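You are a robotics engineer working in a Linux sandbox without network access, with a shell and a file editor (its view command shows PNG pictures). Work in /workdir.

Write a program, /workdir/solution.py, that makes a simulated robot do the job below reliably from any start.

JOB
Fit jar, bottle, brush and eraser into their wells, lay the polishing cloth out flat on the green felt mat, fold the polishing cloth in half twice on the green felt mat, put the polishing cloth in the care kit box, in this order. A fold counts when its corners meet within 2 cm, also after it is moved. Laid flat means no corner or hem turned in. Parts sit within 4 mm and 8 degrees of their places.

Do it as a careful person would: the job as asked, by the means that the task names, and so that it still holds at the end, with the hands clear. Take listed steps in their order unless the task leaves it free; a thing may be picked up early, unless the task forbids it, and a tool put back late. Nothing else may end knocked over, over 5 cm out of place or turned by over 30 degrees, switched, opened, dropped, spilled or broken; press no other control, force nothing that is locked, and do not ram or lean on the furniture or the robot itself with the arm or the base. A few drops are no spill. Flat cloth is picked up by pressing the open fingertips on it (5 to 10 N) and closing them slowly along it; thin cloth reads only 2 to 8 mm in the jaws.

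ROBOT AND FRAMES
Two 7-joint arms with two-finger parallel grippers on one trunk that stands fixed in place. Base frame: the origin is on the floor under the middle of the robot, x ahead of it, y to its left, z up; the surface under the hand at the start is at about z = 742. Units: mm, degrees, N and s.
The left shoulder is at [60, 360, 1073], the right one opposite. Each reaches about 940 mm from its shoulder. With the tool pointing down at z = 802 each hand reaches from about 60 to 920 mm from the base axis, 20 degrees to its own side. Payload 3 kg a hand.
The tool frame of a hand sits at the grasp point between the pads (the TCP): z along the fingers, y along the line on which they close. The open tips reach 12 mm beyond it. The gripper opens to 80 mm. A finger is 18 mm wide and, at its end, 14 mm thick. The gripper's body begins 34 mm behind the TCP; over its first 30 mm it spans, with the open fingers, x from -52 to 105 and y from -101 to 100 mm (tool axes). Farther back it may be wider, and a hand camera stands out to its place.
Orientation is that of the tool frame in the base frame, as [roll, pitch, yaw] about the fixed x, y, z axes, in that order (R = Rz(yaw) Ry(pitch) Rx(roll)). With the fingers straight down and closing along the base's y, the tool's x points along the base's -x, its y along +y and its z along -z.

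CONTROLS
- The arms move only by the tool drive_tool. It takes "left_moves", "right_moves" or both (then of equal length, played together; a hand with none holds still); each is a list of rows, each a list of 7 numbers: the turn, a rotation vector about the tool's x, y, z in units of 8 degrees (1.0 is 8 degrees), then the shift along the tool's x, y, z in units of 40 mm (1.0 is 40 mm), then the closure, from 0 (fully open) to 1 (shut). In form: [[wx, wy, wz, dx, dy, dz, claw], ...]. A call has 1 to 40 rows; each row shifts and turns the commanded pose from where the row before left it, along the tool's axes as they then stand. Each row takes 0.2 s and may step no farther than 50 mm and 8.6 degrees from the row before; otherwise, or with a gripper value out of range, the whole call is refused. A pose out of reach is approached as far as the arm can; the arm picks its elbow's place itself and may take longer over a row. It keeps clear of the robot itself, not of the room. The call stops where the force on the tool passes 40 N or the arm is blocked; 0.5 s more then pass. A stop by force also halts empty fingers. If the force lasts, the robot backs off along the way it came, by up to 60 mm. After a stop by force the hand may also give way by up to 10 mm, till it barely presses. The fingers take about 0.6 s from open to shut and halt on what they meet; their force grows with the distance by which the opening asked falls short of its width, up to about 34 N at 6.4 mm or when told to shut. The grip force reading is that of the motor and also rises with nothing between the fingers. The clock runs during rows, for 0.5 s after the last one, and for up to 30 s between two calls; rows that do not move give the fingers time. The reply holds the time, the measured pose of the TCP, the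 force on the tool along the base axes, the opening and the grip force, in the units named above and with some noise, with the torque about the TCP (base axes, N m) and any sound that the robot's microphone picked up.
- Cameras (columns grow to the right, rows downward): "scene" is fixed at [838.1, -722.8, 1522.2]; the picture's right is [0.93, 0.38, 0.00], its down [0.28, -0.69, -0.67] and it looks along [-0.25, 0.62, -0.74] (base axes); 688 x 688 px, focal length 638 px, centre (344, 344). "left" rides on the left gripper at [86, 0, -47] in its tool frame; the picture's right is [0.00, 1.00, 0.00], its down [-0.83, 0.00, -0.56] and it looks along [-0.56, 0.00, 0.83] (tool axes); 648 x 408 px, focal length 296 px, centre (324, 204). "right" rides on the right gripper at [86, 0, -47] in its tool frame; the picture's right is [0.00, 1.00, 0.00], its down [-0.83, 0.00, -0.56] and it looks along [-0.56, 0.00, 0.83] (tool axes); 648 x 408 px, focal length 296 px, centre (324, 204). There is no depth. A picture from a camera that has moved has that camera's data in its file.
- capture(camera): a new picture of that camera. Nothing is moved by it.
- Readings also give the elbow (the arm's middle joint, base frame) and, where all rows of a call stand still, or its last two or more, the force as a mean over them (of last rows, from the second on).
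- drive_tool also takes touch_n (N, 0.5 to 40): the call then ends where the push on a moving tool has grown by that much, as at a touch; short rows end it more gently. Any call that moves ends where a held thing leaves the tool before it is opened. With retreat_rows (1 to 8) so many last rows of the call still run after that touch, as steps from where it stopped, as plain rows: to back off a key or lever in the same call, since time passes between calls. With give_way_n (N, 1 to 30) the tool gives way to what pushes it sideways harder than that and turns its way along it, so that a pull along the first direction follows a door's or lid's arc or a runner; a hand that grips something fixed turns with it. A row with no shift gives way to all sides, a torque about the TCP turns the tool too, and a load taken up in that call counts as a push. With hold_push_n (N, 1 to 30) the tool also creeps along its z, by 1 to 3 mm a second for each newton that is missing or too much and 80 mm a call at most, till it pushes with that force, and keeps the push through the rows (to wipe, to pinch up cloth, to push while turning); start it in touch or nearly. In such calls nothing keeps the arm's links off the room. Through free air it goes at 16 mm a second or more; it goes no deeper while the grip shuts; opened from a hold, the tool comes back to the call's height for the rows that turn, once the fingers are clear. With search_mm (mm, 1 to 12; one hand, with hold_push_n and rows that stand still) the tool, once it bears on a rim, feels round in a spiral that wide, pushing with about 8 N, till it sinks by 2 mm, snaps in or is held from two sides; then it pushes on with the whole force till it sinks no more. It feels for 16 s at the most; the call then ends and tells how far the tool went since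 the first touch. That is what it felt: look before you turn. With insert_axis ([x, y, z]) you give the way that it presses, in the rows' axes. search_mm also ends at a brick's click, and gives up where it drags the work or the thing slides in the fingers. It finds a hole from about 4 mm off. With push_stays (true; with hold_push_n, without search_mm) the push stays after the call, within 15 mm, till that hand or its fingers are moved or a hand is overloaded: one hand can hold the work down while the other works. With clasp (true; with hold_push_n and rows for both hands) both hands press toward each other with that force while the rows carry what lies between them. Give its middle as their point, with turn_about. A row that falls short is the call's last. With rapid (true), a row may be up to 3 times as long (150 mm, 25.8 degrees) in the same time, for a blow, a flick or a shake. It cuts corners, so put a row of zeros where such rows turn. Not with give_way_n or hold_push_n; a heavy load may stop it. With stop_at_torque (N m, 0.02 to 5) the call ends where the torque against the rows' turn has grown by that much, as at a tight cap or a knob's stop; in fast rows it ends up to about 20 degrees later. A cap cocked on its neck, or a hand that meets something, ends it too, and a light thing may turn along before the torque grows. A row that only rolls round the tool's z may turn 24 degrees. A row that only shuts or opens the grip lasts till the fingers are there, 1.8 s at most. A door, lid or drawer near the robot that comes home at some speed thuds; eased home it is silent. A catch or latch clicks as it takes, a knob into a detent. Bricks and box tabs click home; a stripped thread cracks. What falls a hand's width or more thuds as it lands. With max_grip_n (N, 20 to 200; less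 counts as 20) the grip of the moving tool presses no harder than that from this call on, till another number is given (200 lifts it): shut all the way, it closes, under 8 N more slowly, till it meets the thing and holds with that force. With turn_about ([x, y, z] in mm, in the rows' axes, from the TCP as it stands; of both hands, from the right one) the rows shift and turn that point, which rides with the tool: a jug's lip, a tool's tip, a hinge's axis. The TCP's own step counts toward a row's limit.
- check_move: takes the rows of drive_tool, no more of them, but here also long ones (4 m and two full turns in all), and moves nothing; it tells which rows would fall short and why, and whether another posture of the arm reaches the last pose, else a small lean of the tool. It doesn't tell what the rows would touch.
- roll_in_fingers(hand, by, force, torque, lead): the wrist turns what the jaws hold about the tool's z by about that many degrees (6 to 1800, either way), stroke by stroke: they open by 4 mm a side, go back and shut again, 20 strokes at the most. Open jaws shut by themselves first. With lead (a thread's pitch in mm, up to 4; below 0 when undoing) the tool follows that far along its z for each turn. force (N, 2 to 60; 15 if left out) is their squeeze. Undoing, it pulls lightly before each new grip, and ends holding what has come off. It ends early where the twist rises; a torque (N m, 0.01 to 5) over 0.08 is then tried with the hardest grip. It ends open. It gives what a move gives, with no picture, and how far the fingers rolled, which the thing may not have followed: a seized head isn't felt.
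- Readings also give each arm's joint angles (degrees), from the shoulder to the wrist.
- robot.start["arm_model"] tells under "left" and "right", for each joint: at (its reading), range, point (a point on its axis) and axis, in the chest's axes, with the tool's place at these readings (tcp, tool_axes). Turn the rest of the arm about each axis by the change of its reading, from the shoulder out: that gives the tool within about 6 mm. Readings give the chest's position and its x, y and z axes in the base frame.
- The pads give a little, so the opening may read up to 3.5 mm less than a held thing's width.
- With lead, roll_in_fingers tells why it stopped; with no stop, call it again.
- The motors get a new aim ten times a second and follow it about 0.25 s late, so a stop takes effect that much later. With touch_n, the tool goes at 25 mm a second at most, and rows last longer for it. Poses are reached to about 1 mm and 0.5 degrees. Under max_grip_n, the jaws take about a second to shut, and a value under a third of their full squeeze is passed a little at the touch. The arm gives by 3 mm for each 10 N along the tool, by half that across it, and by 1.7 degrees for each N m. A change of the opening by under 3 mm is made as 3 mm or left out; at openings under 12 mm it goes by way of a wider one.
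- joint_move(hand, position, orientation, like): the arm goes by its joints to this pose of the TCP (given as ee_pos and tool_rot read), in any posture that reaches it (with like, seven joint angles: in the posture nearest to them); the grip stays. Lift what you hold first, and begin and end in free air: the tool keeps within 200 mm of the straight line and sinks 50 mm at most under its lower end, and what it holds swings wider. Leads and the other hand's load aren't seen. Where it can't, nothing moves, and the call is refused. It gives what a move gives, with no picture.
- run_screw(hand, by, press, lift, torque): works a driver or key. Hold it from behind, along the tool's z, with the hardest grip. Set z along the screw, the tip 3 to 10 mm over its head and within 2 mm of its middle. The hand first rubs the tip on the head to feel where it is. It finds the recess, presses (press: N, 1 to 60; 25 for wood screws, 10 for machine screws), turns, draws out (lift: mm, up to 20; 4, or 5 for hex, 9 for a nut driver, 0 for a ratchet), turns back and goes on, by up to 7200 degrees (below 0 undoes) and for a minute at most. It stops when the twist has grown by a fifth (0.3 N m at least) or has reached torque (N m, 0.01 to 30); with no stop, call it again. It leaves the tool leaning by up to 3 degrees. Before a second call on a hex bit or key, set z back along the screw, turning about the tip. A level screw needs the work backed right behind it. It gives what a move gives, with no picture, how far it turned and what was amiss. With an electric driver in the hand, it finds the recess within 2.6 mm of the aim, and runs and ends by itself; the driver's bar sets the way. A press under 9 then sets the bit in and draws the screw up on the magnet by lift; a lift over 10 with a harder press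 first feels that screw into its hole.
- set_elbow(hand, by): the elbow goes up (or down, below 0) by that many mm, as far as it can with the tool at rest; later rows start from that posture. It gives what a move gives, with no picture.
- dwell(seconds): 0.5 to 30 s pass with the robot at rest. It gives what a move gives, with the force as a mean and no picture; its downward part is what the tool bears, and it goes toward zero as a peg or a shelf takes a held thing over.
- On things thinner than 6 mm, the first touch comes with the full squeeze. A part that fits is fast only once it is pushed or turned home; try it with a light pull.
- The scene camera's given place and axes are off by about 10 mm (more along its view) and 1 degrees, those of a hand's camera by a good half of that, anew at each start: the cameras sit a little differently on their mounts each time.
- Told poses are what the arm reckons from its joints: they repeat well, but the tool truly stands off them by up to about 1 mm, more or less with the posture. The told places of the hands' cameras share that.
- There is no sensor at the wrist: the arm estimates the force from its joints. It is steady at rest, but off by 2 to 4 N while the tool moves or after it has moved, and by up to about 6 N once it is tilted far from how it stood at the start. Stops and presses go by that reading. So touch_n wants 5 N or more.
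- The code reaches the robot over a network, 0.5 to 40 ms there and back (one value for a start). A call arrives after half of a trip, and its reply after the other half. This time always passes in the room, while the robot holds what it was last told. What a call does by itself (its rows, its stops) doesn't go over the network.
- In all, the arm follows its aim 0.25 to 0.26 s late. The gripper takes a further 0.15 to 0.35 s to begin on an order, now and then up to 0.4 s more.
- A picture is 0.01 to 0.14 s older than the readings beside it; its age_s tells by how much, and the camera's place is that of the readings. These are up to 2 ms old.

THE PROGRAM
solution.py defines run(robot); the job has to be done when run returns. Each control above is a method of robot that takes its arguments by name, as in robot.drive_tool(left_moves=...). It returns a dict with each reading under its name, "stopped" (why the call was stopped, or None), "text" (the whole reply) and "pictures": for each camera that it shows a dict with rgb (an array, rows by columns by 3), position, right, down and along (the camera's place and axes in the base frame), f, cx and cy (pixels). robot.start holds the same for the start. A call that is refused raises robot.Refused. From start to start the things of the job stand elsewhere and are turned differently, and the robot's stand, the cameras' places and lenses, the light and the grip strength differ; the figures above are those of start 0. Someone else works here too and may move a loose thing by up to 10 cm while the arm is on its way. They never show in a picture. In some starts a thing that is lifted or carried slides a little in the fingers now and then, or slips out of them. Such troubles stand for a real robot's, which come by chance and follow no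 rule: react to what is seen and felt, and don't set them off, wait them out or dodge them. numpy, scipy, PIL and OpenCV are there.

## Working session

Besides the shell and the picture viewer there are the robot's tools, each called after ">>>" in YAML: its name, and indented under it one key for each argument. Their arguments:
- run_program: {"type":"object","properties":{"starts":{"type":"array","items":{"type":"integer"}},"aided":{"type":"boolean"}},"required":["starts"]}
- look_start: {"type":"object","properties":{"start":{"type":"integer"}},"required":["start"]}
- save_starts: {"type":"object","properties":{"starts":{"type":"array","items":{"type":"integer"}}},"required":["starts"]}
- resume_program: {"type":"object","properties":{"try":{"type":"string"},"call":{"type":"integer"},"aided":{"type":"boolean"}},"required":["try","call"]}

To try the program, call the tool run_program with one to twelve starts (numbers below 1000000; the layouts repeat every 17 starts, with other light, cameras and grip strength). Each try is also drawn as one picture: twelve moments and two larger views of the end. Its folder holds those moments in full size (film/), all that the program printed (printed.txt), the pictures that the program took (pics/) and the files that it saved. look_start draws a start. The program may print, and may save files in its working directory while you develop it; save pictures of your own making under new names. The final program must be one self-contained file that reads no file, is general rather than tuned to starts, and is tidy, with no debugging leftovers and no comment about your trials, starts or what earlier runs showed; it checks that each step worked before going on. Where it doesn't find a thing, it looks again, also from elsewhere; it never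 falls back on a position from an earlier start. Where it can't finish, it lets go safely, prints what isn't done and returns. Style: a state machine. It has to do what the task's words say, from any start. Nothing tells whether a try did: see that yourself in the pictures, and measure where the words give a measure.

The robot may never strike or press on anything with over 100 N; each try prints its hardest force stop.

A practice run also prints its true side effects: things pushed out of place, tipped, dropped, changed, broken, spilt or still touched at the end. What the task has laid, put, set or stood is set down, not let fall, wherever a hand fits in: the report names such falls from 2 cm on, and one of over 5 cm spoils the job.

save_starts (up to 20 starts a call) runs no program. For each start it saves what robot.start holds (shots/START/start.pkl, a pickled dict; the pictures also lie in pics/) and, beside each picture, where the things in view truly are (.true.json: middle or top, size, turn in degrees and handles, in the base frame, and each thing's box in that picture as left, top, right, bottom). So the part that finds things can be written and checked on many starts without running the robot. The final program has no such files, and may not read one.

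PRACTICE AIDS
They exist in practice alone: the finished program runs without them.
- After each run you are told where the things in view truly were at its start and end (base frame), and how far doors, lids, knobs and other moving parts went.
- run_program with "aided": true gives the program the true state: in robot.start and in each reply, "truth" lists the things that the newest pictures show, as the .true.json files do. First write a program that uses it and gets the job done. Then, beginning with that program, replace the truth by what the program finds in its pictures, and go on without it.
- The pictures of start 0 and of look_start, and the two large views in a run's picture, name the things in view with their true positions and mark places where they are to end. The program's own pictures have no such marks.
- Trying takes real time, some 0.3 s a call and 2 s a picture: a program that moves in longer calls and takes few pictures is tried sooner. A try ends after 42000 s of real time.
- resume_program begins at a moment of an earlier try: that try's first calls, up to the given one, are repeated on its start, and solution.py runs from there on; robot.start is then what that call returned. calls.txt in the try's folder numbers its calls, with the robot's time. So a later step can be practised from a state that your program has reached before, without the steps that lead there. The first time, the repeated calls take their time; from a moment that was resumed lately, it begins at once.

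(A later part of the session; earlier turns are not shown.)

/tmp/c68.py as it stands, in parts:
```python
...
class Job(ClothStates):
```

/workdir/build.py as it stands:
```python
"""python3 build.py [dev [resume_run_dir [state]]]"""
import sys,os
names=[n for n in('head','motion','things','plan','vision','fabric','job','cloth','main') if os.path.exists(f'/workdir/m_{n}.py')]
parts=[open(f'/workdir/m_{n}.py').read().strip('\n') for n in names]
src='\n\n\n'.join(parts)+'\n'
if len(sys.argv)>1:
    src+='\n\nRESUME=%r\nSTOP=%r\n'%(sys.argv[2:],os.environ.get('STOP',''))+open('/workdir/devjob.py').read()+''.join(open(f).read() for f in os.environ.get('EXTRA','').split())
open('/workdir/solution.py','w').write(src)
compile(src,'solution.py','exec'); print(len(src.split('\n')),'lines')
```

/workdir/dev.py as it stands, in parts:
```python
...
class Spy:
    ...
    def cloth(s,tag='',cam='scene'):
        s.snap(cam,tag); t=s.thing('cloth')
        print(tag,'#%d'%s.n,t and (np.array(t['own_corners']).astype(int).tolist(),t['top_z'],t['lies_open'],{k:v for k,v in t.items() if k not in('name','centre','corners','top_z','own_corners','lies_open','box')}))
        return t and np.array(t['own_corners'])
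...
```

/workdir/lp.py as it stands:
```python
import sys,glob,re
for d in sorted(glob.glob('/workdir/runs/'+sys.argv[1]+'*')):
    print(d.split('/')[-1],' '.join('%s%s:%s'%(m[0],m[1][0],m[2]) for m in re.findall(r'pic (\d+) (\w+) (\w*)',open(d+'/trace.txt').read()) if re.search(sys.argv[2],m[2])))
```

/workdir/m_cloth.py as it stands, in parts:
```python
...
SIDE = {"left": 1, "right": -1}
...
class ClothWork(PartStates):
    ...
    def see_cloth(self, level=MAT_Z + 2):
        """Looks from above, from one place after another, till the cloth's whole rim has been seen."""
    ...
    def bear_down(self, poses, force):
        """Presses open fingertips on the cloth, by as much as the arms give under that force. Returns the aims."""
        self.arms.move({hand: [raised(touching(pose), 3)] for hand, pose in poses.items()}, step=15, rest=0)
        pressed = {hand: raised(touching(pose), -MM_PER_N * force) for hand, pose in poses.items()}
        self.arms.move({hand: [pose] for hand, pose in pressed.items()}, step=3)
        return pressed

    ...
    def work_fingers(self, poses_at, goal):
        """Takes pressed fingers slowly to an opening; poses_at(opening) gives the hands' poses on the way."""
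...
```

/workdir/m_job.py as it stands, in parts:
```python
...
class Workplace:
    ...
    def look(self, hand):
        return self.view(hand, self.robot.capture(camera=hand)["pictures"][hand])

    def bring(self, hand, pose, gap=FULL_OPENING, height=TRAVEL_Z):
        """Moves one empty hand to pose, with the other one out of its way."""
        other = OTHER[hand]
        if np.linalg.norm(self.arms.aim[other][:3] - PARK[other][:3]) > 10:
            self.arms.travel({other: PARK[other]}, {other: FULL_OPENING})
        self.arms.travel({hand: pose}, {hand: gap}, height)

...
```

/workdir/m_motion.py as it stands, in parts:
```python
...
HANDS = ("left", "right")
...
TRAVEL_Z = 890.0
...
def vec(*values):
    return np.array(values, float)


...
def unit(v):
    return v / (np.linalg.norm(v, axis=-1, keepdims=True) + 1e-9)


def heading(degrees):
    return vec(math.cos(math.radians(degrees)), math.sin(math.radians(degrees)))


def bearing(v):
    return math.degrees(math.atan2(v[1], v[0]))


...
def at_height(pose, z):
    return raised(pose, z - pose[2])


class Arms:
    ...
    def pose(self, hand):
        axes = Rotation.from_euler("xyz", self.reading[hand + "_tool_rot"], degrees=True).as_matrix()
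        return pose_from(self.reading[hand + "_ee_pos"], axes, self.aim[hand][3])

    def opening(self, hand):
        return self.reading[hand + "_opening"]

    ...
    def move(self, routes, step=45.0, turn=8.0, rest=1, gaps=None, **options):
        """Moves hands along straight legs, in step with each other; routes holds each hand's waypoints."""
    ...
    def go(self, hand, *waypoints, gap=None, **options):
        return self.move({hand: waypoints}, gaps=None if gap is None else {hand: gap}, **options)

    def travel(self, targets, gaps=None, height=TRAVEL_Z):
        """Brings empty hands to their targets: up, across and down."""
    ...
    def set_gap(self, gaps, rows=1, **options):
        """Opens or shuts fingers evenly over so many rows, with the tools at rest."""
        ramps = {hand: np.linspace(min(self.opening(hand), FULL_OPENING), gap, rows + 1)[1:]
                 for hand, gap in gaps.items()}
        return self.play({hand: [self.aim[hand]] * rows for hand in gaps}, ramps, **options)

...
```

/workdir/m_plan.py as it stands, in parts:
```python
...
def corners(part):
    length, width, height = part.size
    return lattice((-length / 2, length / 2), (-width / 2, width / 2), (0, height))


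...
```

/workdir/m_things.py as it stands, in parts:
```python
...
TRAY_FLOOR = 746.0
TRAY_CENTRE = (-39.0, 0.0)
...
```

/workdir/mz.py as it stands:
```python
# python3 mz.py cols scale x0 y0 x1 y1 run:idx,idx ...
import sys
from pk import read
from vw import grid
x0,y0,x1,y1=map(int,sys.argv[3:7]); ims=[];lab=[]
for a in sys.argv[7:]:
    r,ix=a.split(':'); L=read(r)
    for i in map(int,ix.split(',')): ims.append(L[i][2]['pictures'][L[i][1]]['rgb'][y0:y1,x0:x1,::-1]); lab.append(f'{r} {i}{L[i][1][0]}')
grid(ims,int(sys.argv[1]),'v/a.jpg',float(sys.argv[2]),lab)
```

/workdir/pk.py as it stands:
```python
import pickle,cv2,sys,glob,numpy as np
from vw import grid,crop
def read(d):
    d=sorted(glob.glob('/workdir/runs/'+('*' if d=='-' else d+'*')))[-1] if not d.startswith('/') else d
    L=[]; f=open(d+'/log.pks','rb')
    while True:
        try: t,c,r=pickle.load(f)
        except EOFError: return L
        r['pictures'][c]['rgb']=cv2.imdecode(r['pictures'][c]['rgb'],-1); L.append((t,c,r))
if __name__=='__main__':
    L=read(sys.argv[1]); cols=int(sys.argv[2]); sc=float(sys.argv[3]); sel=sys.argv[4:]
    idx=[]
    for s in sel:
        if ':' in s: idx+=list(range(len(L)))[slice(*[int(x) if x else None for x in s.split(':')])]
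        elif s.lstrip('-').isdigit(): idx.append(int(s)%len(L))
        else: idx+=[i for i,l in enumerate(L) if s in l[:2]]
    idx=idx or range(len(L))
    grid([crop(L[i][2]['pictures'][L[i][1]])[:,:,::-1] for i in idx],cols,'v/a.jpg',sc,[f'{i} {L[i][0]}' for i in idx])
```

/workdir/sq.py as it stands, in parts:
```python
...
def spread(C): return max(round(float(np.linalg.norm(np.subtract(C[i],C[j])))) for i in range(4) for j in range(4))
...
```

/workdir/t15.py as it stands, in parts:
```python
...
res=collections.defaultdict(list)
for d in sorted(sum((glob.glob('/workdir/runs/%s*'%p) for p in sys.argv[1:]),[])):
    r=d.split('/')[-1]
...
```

View /workdir/v/a.jpg

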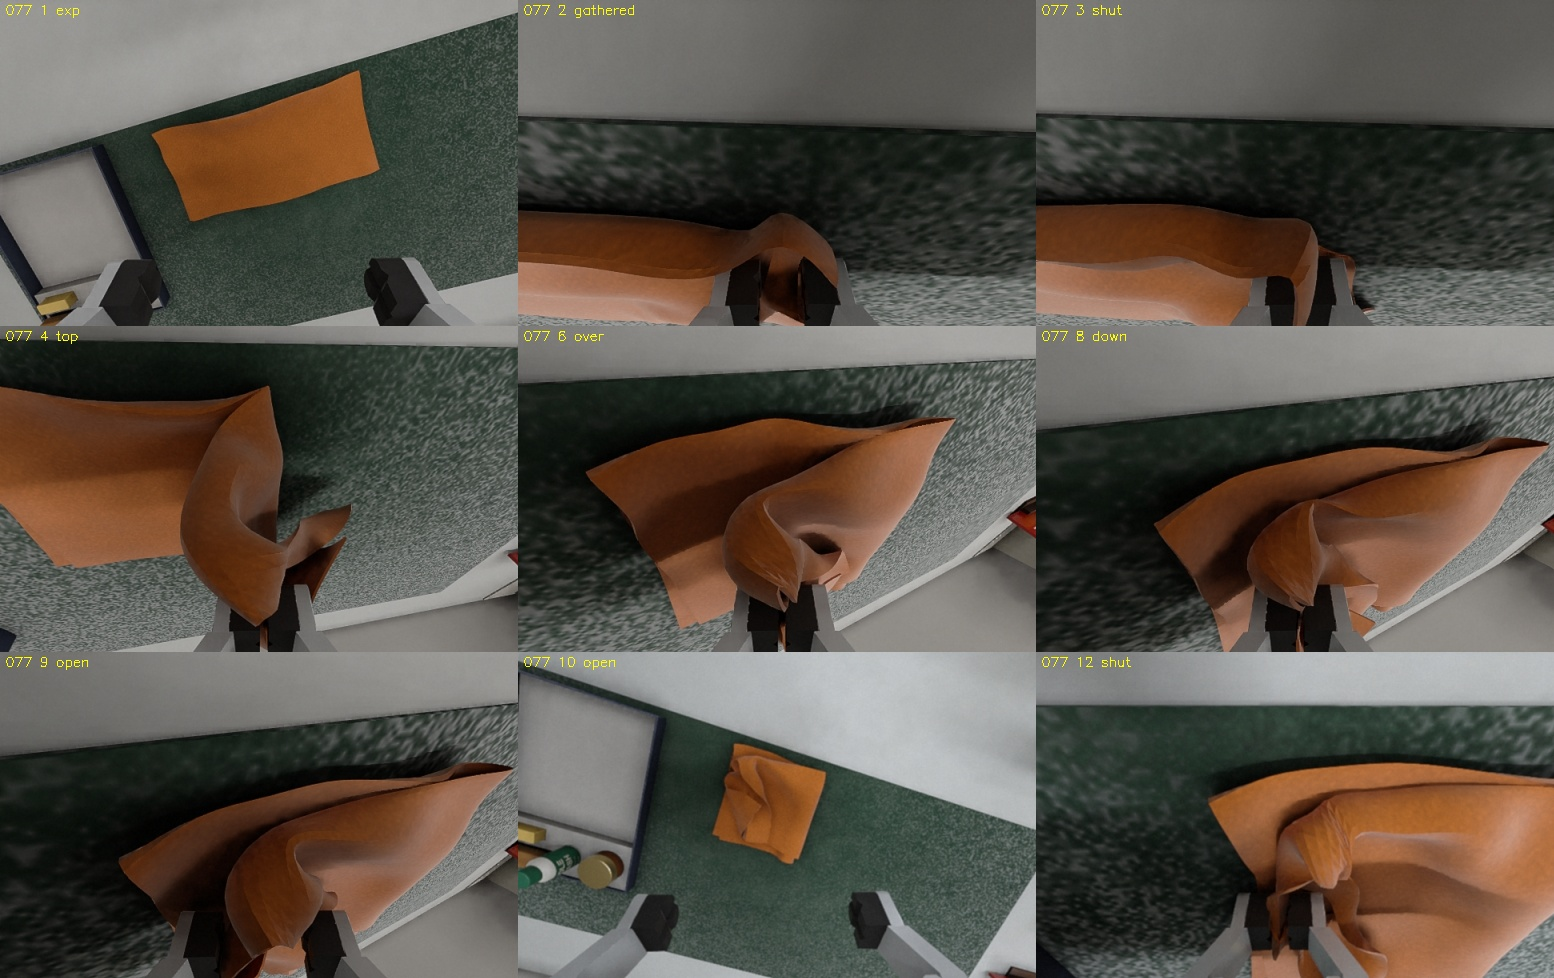

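```bash
cd /workdir && cat > x4.py <<'EOF'

def show(self,tag,*hands):
    SPY.tag=tag; SPY.known.pop('polishing cloth',None)
    for h in hands: self.look(h) if h in HANDS else self.robot.capture(camera=h)
    t=SPY.known.get('polishing cloth'); h=hands[0]
    print(' ',tag,t and t[0],t and t[-1],'o',[self.arms.opening(h) for h in HANDS],self.arms.pose(h)[:3].round())
def sweep(self,at,D,F,lean,hard=200):
    """at(way,z,lean)->poses; way is inward from the edge"""
    arms=self.arms; G=D+12
    first=at(D-G/2,790,lean); hands=list(first)
    arms.move({h:[p] for h,p in first.items()},step=30,rest=0)
    z=self.bear_down(first,F)[hands[0]][2]
    self.work_fingers(lambda gap:at(D-G/2,z,lean),16)
    show(self,'gathered',*hands)
    arms.move({h:[p] for h,p in at(D-G/2+5,758.5,lean).items()},step=4,rest=0)
    for _ in range(3):
        if not arms.set_gap(dict.fromkeys(hands,0),max_grip_n=hard): break
    show(self,'shut',*hands)
    return D-G/2+7
def rest_cloth(self,tag,*a):
    c=self.see_cloth(*a); t=SPY.known.get('polishing cloth'); print(tag,t[0],t[-1],'MAX',max(spread(t[0])),'share %.3f'%c.share); return c
def fold2(self,D=38,F=8,insets=(15,38),short=36):
    arms=self.arms; c=rest_cloth(self,'strip')
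    nl,nr,fr,fl=c.corners(c.yaw)
    yaw=bearing(fl+fr-nl-nr); u=heading(yaw); across=unit(nr-nl)
    pts={'left':nl+across*insets[0],'right':nr-across*insets[1]}
    L=np.linalg.norm((fl+fr-nl-nr)/2); print('L',L)
    def at(way,z,lean): return {h:vec(*(pts[h]+u*way),z,yaw-90*SIDE[h],20,SIDE[h]*lean) for h in HANDS}
    def follow(*rows,**k): arms.move({h:[at(*r)[h] for r in rows] for h in HANDS},**k)
    arms.travel({h:p-vec(*heading(p[3])*50,0,0,0,0) for h,p in at(13,TRAVEL_Z,3).items()},dict.fromkeys(HANDS,D+12))
    P=sweep(self,at,D,F,3)
    back=self.mat.origin[0]-5-(nl[0]+P+303-D)
    back=min(back,-15); w=P+back
    follow((P-5,775,5),(w,775,10),step=15)
    show(self,'drawn',*HANDS)
    end=w+303-D-8-short; mid=(w+end)/2
    follow((w+15,805,10),(mid-45,840,5),(mid+10,848,-5),step=15)
    show(self,'top',*HANDS)
    follow((mid+55,835,-15),(end-15,800,-20),(end,772,-20),step=15)
    show(self,'down',*HANDS)
    arms.set_gap(dict.fromkeys(HANDS,28))
    show(self,'open',*HANDS)
    follow((end+25,800,-15),(end+30,840,-5),step=12,rest=0)
    arms.move({h:[at_height(arms.aim[h],TRAVEL_Z)-vec(*heading(arms.aim[h][3])*50,0,0,0,0)] for h in HANDS},rest=0)
    c.centre=(nl+nr)/2+u*(end-40)
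def stow_corner(self,D=45,F=8,lean=6):
    arms=self.arms; c=rest_cloth(self,'packet')
    tip=c.corners(c.yaw)[3]; facing=c.yaw+45
    def at(way,z,lean): return {'right':vec(*(tip-heading(facing)*way),z,facing-90,0,-lean)}
    self.bring('right',at(D/2-6,TRAVEL_Z,lean)['right'],D+12)
    P=sweep(self,at,D,F,lean)
    arms.go('right',*[at(*r)['right'] for r in((P+5,800,lean),(P+50,880,0),(P+130,940,0))],step=18,rest=2)
    show(self,'hang','right','scene')
    def tray(way,z,lean): return vec(*(self.box((*TRAY_CENTRE,0))[:2]+heading(self.box.yaw-135)*way),z,self.box.yaw-45,0,lean)
    arms.go('right',tray(-85,940,0),step=25,rest=3)
    arms.go('right',tray(-85,915,0),tray(-45,885,10),step=12)
    show(self,'landing','right','scene')
    arms.go('right',tray(20,835,20),tray(62,778,20),step=12)
    show(self,'laid','right')
    arms.set_gap({'right':28})
    arms.go('right',tray(85,805,15),tray(85,850,5),step=12)
    self.cloth.centre=self.box((*TRAY_CENTRE,0))[:2]
    rest_cloth(self,'box',TRAY_FLOOR+3)
EOF
cat > x3.py <<'EOF'
def exp(self):
    fold2(self)
    return self.exp2
def exp2(self):
    stow_corner(self)
Job.exp=exp; Job.exp2=exp2
EOF
EXTRA="x4.py x3.py" python3 build.py dev 074_start86 exp
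```

```text
1803 lines
```

>>> resume_program:
  try: "074_start86"
  call: 205
  aided: true

```text
start 86: the program ran to its end; ended at 370 s after 78 calls; force stops 0; side effects: none; picture: runs/078_start86/film.png
truly, at the start (base frame, mm): shoe cream jar middle [771.0, 137.0, 763.0], turned 8.0 degrees; sole wash bottle middle [644.0, 92.0, 788.0], turned 176.0 degrees; polish brush middle [727.0, -63.0, 760.0], turned -42.0 degrees; suede eraser middle [636.0, -26.0, 758.0], turned 113.0 degrees; polishing cloth middle [732.0, 289.0, 753.0], its own corners [[635.0, 385.0, 744.0], [553.0, 282.0, 743.0], [834.0, 224.0, 743.0], [907.0, 314.0, 749.0]], 39% lying open; green felt mat top [710.0, 35.0, 742.0], turned 90.0 degrees; care kit box top [616.0, -270.0, 746.0], turned -90.0 degrees; care kit box middle [655.0, -270.0, 755.0], turned -90.0 degrees
truly, at the end (base frame, mm): shoe cream jar middle [758.0, -206.0, 771.0], turned -4.0 degrees; sole wash bottle middle [758.0, -263.0, 796.0], turned 175.0 degrees; polish brush middle [773.0, -330.0, 768.0], turned -90.0 degrees; suede eraser middle [735.0, -330.0, 766.0], turned 90.0 degrees; polishing cloth middle [620.0, -119.0, 754.0], its own corners [[574.0, -81.0, 743.0], [657.0, 60.0, 744.0], [576.0, -11.0, 745.0], [553.0, -294.0, 747.0]], 48% lying open; green felt mat top [710.0, 35.0, 742.0], turned 90.0 degrees; care kit box top [616.0, -271.0, 746.0], turned -90.0 degrees; number one cube middle [580.0, 590.0, 754.0], turned -96.0 degrees; harbour style block middle [642.0, 595.0, 754.0], turned -87.0 degrees; dune style block middle [580.0, 680.0, 754.0], turned -90.0 degrees; care kit box middle [655.0, -271.0, 755.0], turned -90.0 degrees; number zero cube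 middle [642.0, 680.0, 754.0], turned -82.0 degrees
exp strip [[521, 97, 743], [824, 91, 744], [819, 93, 745], [514, 103, 744]] 762.0 MAX 310 share 0.532
L 312.7499000799201
  gathered [[525, 95, 743], [807, 86, 744], [800, 90, 745], [527, 102, 744]] 762.0 o [14.4, 15.9] [529.  89. 758.]
  shut [[524, 94, 743], [807, 86, 744], [800, 90, 745], [534, 99, 743]] 761.0 o [2.6, 7.4] [533.  88. 759.]
  drawn [[436, 121, 741], [733, 77, 745], [712, 91, 744], [442, 103, 759]] 776.0 o [2.2, 2.2] [440.  92. 774.]
  top [[457, 41, 741], [733, 77, 745], [712, 91, 744], [560, 98, 832]] 849.0 o [2.2, 2.2] [561.  87. 848.]
  down [[550, 70, 746], [733, 77, 745], [712, 91, 744], [659, 94, 759]] 784.0 o [2.2, 2.2] [662.  82. 774.]
  open [[550, 76, 743], [733, 77, 745], [712, 91, 744], [658, 93, 777]] 784.0 o [28.5, 28.5] [662.  82. 774.]
exp2 packet [[550, 76, 744], [733, 77, 745], [712, 91, 745], [705, 88, 761]] 785.0 MAX 183 share 0.281
  gathered [[550, 75, 744], [731, 75, 742], [711, 91, 745], [713, 86, 751]] 787.0 o [79.9, 15.9] [715.  62. 759.]
  shut [[551, 75, 744], [725, 71, 743], [712, 89, 744], [706, 73, 762]] 788.0 o [79.9, 1.5] [715.  62. 758.]
  hang [[535, 37, 746], [729, 74, 744], [712, 90, 744], [602, -9, 942]] 942.0 o [79.9, 1.5] [609. -19. 939.]
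  landing [[576, -82, 743], [659, 67, 744], [690, 11, 746], [635, -233, 887]] 887.0 o [79.9, 1.5] [ 645. -241.  884.]
  laid [[574, -81, 743], [657, 60, 744], [576, -11, 745], [559, -308, 781]] 787.0 o [79.9, 1.5] [ 570. -316.  776.]
box [[574, -81, 743], [657, 60, 744], [576, -11, 745], [553, -294, 747]] 788.0 MAX 369 share 0.475
```

```bash
cd /workdir && python3 lp.py 078 . && python3 lp.py 076 . && python3 mz.py 4 1.6 210 230 440 408 078:1,3,5,2,4,6 076:1,3,5,2,4,6,15,17,19,16
```

```text
078_start86 0r:exp 1l:gathered 2r:gathered 3l:shut 4r:shut 5l:drawn 6r:drawn 7l:top 8r:top 9l:down 10r:down 11l:open 12r:open 13r:exp2 14r:gathered 15r:shut 16r:hang 17s:hang 18r:landing 19s:landing 20r:laid 21r:laid
076_start86 0r:exp 1l:gathered 2r:gathered 3l:shut 4r:shut 5l:up 6r:up 7r:up 8l:gathered 9r:gathered 10l:shut 11r:shut 12l:up 13r:up 14r:up 15l:gathered 16r:gathered 17l:shut 18r:shut 19l:up 20r:up 21r:up 22l:gathered 23r:gathered 24l:shut 25r:shut 26l:up 27r:up 28r:up
```

View /workdir/v/a.jpg

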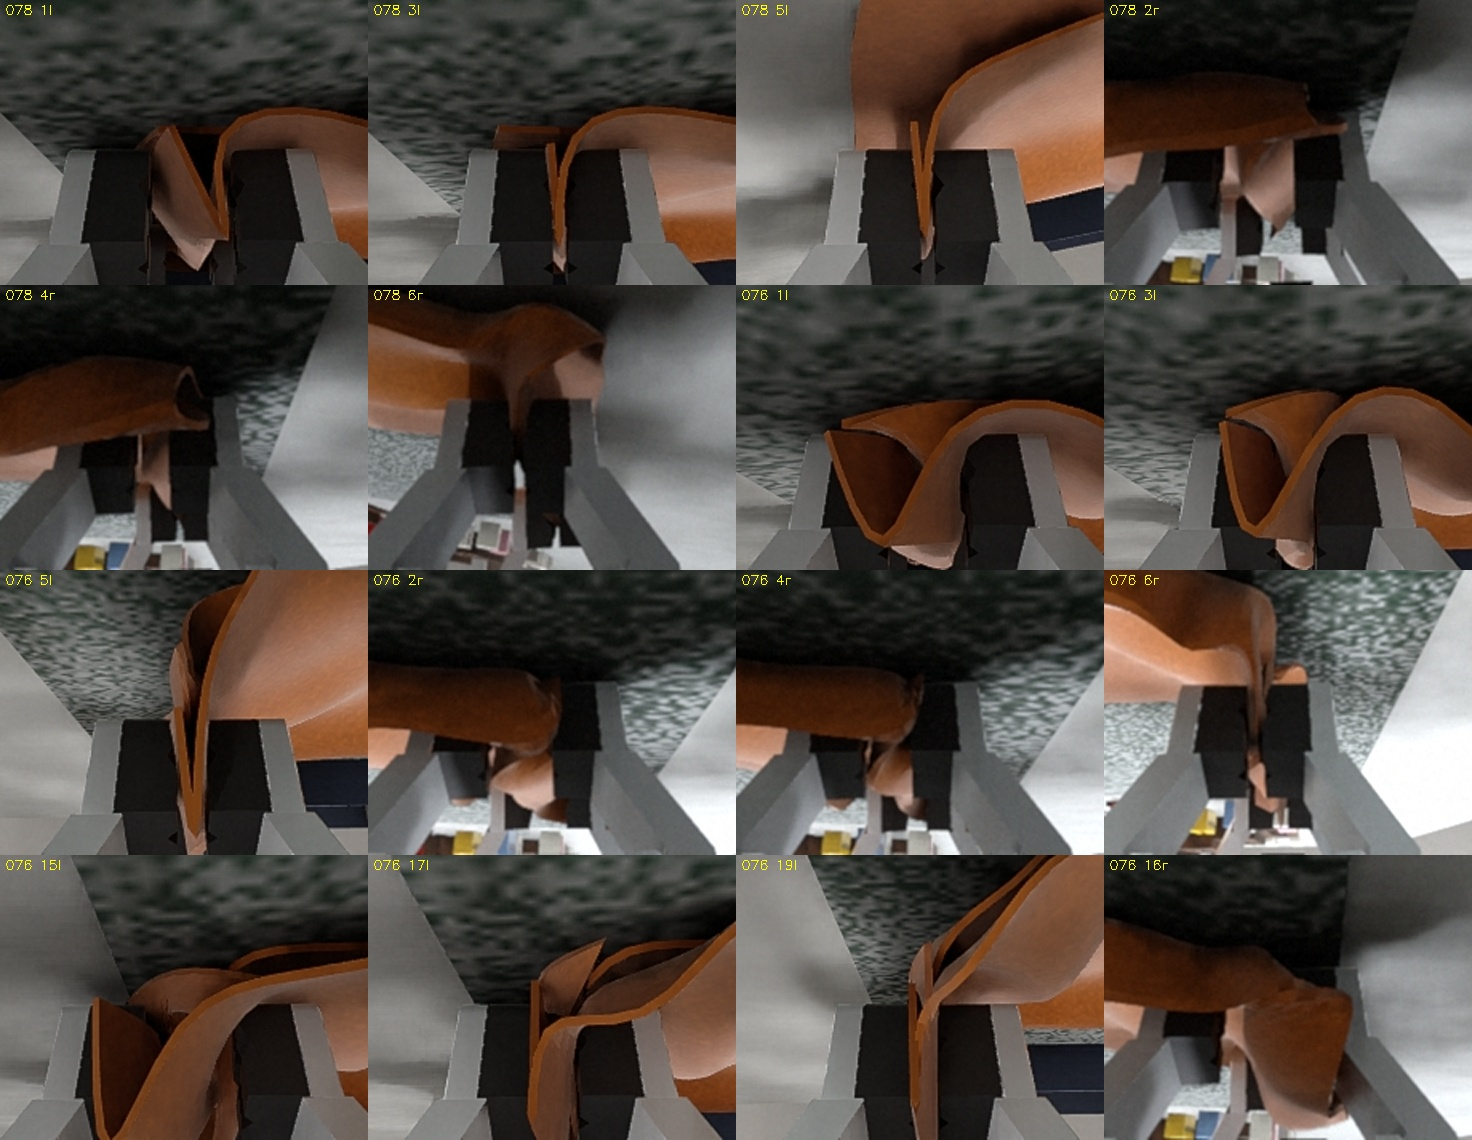

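```bash
cd /workdir && sed -n '1,45p' runs/078_start86/trace.txt | cut -c1-260 | grep -v truth
```

```text
== exp  (after call 0)
#1 t=273.5 real 4 n=4   | r [668.2, 26.2, 889.8] [-179.8, 0.1, -90.1] F[0.3, 0.3, -0.7] o79.5 g0
#2 t=276.2 real 7 n=11   | r [590.9, 20.4, 1029.6] [179.9, -10.0, -162.6] F[0.7, -0.2, -1.1] o79.5 g0
#3 pic 0 right exp
   > cloth share 0.532 yaw -2.5 [670.  26.] [[515, 104], [514, -49], [828, -61], [826, 91]] [153, 314, 152, 311, 354, 342] TRUE ([303, 5, 305, 9, 298, 310], (0.51, 762.0))
#4 t=277.1 real 2 n=1   | l [431.2, 419.8, 1000.7] [-179.9, -0.2, 179.9] F[-0.7, 0.7, -1.0] o79.5 g0 | r [591.2, 20.3, 1029.5] [179.9, -10.0, -162.5] F[0.8, -0.3, -1.1] o79.5 g0
#5 t=280.2 real 8 n=13   | l [529.9, 139.2, 889.5] [177.0, 19.9, 87.6] F[1.4, 0.3, -2.0] o49.6 g0 | r [525.3, -61.7, 890.8] [-177.1, 19.9, -92.4] F[1.7, -0.1, 0.9] o49.6 g0
#6 t=281.5 real 4 n=4   | l [527.1, 89.1, 789.9] [177.0, 19.9, 87.7] F[1.1, 0.8, -0.3] o49.6 g0 | r [526.3, -12.2, 790.4] [-177.1, 19.9, -92.4] F[0.3, -0.4, 1.9] o49.6 g0
#7 t=282.4 real 5 n=2   | l [527.6, 89.7, 761.7] [176.9, 19.9, 87.7] F[0.1, 1.5, -0.3] o49.6 g0 | r [527.0, -12.1, 762.4] [-177.1, 19.9, -92.4] F[0.3, 0.2, 1.9] o49.6 g0
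#8 t=283.7 real 15 n=4   | l [527.9, 89.9, 758.0] [177.2, 19.8, 87.7] F[-2.2, 3.6, 9.0] o50.0 g1 | r [527.1, -12.2, 758.0] [-177.2, 19.9, -92.4] F[-0.6, -0.7, 8.7] o49.6 g0
#9 t=287.4 real 50 n=7 {'max_grip_n': 200} stopped in row 7 (right hand): the held thing left the tool; the commanded pose is now the measured one | l [528.7, 89.4, 758.5] [176.6, 20.1, 87.7] F[0.2, 1.2, 0.5] o14.4 g0 | r [527.4, -10.0, 759.8] [-176.6, 19.9, -
#10 t=288.9 real 17 n=2   | l [529.1, 88.8, 757.8] [176.6, 20.2, 87.8] F[-1.3, 1.8, 10.1] o14.4 g0 | r [528.5, -10.9, 758.9] [-176.9, 20.3, -91.9] F[-1.9, 2.6, 11.6] o12.6 g0
#11 t=290.6 real 20 n=1 {'max_grip_n': 200}  | l [529.0, 88.9, 758.3] [176.6, 20.2, 87.8] F[-0.8, 0.3, 1.1] o14.4 g0 | r [528.4, -11.0, 759.2] [-176.8, 20.3, -91.8] F[-1.1, 0.9, 3.2] o15.9 g0
#12 pic 1 left gathered
#13 pic 2 right gathered
#14 t=291.6 real 11 n=2   | l [532.8, 88.2, 758.4] [176.7, 20.1, 87.8] F[-1.4, 0.7, 1.5] o14.4 g0 | r [532.3, -11.7, 759.2] [-177.3, 20.1, -92.5] F[-3.5, 0.7, 3.5] o15.9 g0
#15 t=297.1 real 65 n=1 {'max_grip_n': 200}  | l [533.0, 87.9, 758.7] [177.0, 19.9, 87.9] F[-1.5, 0.2, 1.8] o2.6 g31 | r [532.6, -12.0, 759.4] [-177.3, 20.1, -92.5] F[-2.3, 1.2, 3.5] o7.4 g5
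#16 pic 3 left shut
#17 pic 4 right shut
#18 t=299.4 real 28 n=9   | l [440.5, 92.0, 774.5] [170.2, 20.1, 87.7] F[0.0, -0.5, 0.5] o2.2 g30 | r [439.2, -8.2, 774.6] [-170.3, 19.7, -92.5] F[1.5, 0.1, 1.7] o2.2 g30
#19 pic 5 left drawn
```

```bash
cd /workdir && cat > tf.py <<'EOF'
# python3 tf.py RUN first last : compact forces per call
import sys,glob,re
for d in sorted(glob.glob('/workdir/runs/'+sys.argv[1]+'*')):
    print(d.split('/')[-1])
    for l in open(d+'/trace.txt'):
        m=re.match(r'#(\d+) t=([\d.]+) real \d+ n=(\d+) (.*?)\|(.*)',l)
        if m and int(sys.argv[2])<=int(m[1])<=int(sys.argv[3]):
            hs=re.findall(r'(\w) \[(.*?)\] \[(.*?)\] F\[(.*?)\] o([\d.]+) g(\d+)',m[5])
            print(m[1],m[2],'n'+m[3],m[4].replace("the commanded pose is now the measured one",'').replace('stopped in row','STOP').replace("'max_grip_n'",'G')[:60],*['| %s %s F%s o%s g%s'%(h[0],h[1],h[3],h[4],h[5]) for h in hs])
EOF
python3 tf.py 076 7 19; python3 tf.py 074_start86 179 184; python3 tf.py 074_start86 213 222; python3 tf.py 077 15 24
```

```text
076_start86
7 282.7 n2    | l 527.8, 81.0, 761.4 F-0.2, 0.7, -0.8 o49.6 g0 | r 528.9, -22.4, 761.5 F0.4, 0.1, 0.9 o49.6 g0
8 284.5 n4    | l 527.9, 81.2, 757.8 F-3.2, 0.5, 11.7 o47.4 g1 | r 528.1, -22.2, 758.1 F-4.1, -1.9, 13.0 o47.7 g2
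9 286.8 n6 {G: 200} STOP 6 (right hand): the held thing left the tool;  | l 544.4, 80.4, 758.6 F-0.3, 0.2, 3.1 o14.1 g0 | r 544.0, -21.6, 759.0 F-0.6, 0.8, 2.7 o13.7 g1
10 288.2 n2    | l 546.2, 79.6, 758.3 F-0.3, 0.5, 10.7 o13.3 g2 | r 545.8, -21.7, 758.5 F-2.9, 1.4, 12.5 o13.3 g5
13 289.4 n3    | l 546.5, 79.7, 758.9 F0.1, 0.8, 1.1 o12.9 g1 | r 546.3, -22.8, 758.9 F-0.6, 2.1, 1.8 o13.3 g4
14 291.0 n1 {G: 200}   | l 546.4, 79.4, 759.7 F-0.4, -0.6, 2.7 o6.7 g17 | r 546.3, -22.5, 759.2 F-0.3, 2.0, 1.2 o10.0 g31
17 292.9 n4    | l 556.6, 79.3, 790.4 F-1.1, -1.6, -1.1 o5.2 g31 | r 556.9, -23.4, 790.1 F-0.6, 2.7, -1.3 o3.7 g11
074_start86
179 235.9 n2    | l 663.9, 146.9, 760.3 F-0.4, -1.1, 0.9 o57.4 g0 | r 666.1, -85.6, 760.8 F0.4, -0.3, 0.8 o56.6 g0
180 237.2 n4    | l 664.1, 147.4, 755.6 F-1.9, -0.1, 5.5 o57.4 g0 | r 666.9, -85.8, 756.3 F-1.1, -2.0, 6.9 o56.6 g0
181 240.8 n7 {G: 200}   | l 664.9, 147.5, 755.7 F0.1, 0.7, 5.6 o20.7 g0 | r 666.8, -85.6, 756.3 F0.8, 0.0, 5.5 o21.1 g1
182 241.9 n3    | l 664.0, 147.9, 759.0 F-0.1, 0.0, -0.5 o20.4 g0 | r 665.9, -86.2, 759.4 F0.9, -0.5, -1.1 o20.7 g0
183 244.1 n1 {G: 20}   | l 664.0, 147.8, 759.0 F-0.2, -0.1, -0.5 o2.2 g19 | r 666.0, -86.2, 760.0 F0.1, -0.5, -0.6 o2.2 g19
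074_start86
213 281.7 n5    | l 669.0, 83.4, 785.8 F1.1, 0.5, -0.5 o56.6 g0 | r 666.4, -15.0, 787.1 F-0.2, -0.1, 0.8 o56.6 g0
214 282.6 n2    | l 669.7, 83.3, 760.5 F0.1, 1.2, -0.4 o56.6 g0 | r 666.4, -14.6, 761.9 F0.6, -0.4, 1.2 o56.6 g0
215 284.5 n7    | l 670.0, 83.6, 758.7 F-8.3, 2.4, 27.3 o56.2 g0 | r 666.7, -14.6, 758.6 F-6.8, -2.4, 27.0 o56.2 g0
216 287.6 n7 {G: 200}   | l 672.8, 83.3, 758.8 F-1.9, 2.7, 26.6 o21.1 g3 | r 669.0, -14.1, 758.7 F0.0, 0.8, 22.7 o21.1 g5
217 290.0 n5    | l 668.9, 84.3, 759.8 F0.2, 0.5, 0.9 o21.1 g0 | r 666.0, -15.9, 761.0 F0.9, 1.3, -0.7 o21.1 g0
218 292.4 n1 {G: 20}   | l 668.8, 84.4, 759.9 F-0.3, -1.8, 0.1 o3.3 g19 | r 666.6, -14.9, 762.1 F-0.1, 1.4, 3.6 o3.7 g20
221 295.7 n14    | l 794.2, 78.8, 904.9 F-0.3, -3.0, -0.8 o3.3 g19 | r 790.0, -21.0, 906.4 F-1.2, 3.3, 1.3 o3.7 g20
077_start86
15 279.5 n6    | l 558.9, 207.4, 890.1 F0.1, -0.5, -0.4 o49.6 g0
16 280.6 n3    | l 559.5, 207.7, 790.4 F0.3, -1.2, 0.9 o49.6 g0
17 281.5 n2    | l 558.9, 207.4, 760.6 F0.8, -0.2, 0.1 o49.6 g0
18 282.8 n4    | l 559.3, 207.7, 756.8 F-1.8, 0.9, 8.2 o49.6 g0
19 285.1 n7 {G: 200}   | l 560.0, 206.0, 757.2 F-0.2, -0.5, 7.5 o15.5 g3
21 286.2 n3    | l 559.2, 207.9, 758.6 F0.2, 0.1, -0.4 o14.8 g1
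22 287.5 n1 {G: 200}   | l 559.2, 207.7, 759.1 F0.3, 0.2, -0.5 o2.6 g31
24 290.7 n13    | l 561.1, 87.7, 845.3 F-0.6, 0.6, 0.1 o2.6 g31
```

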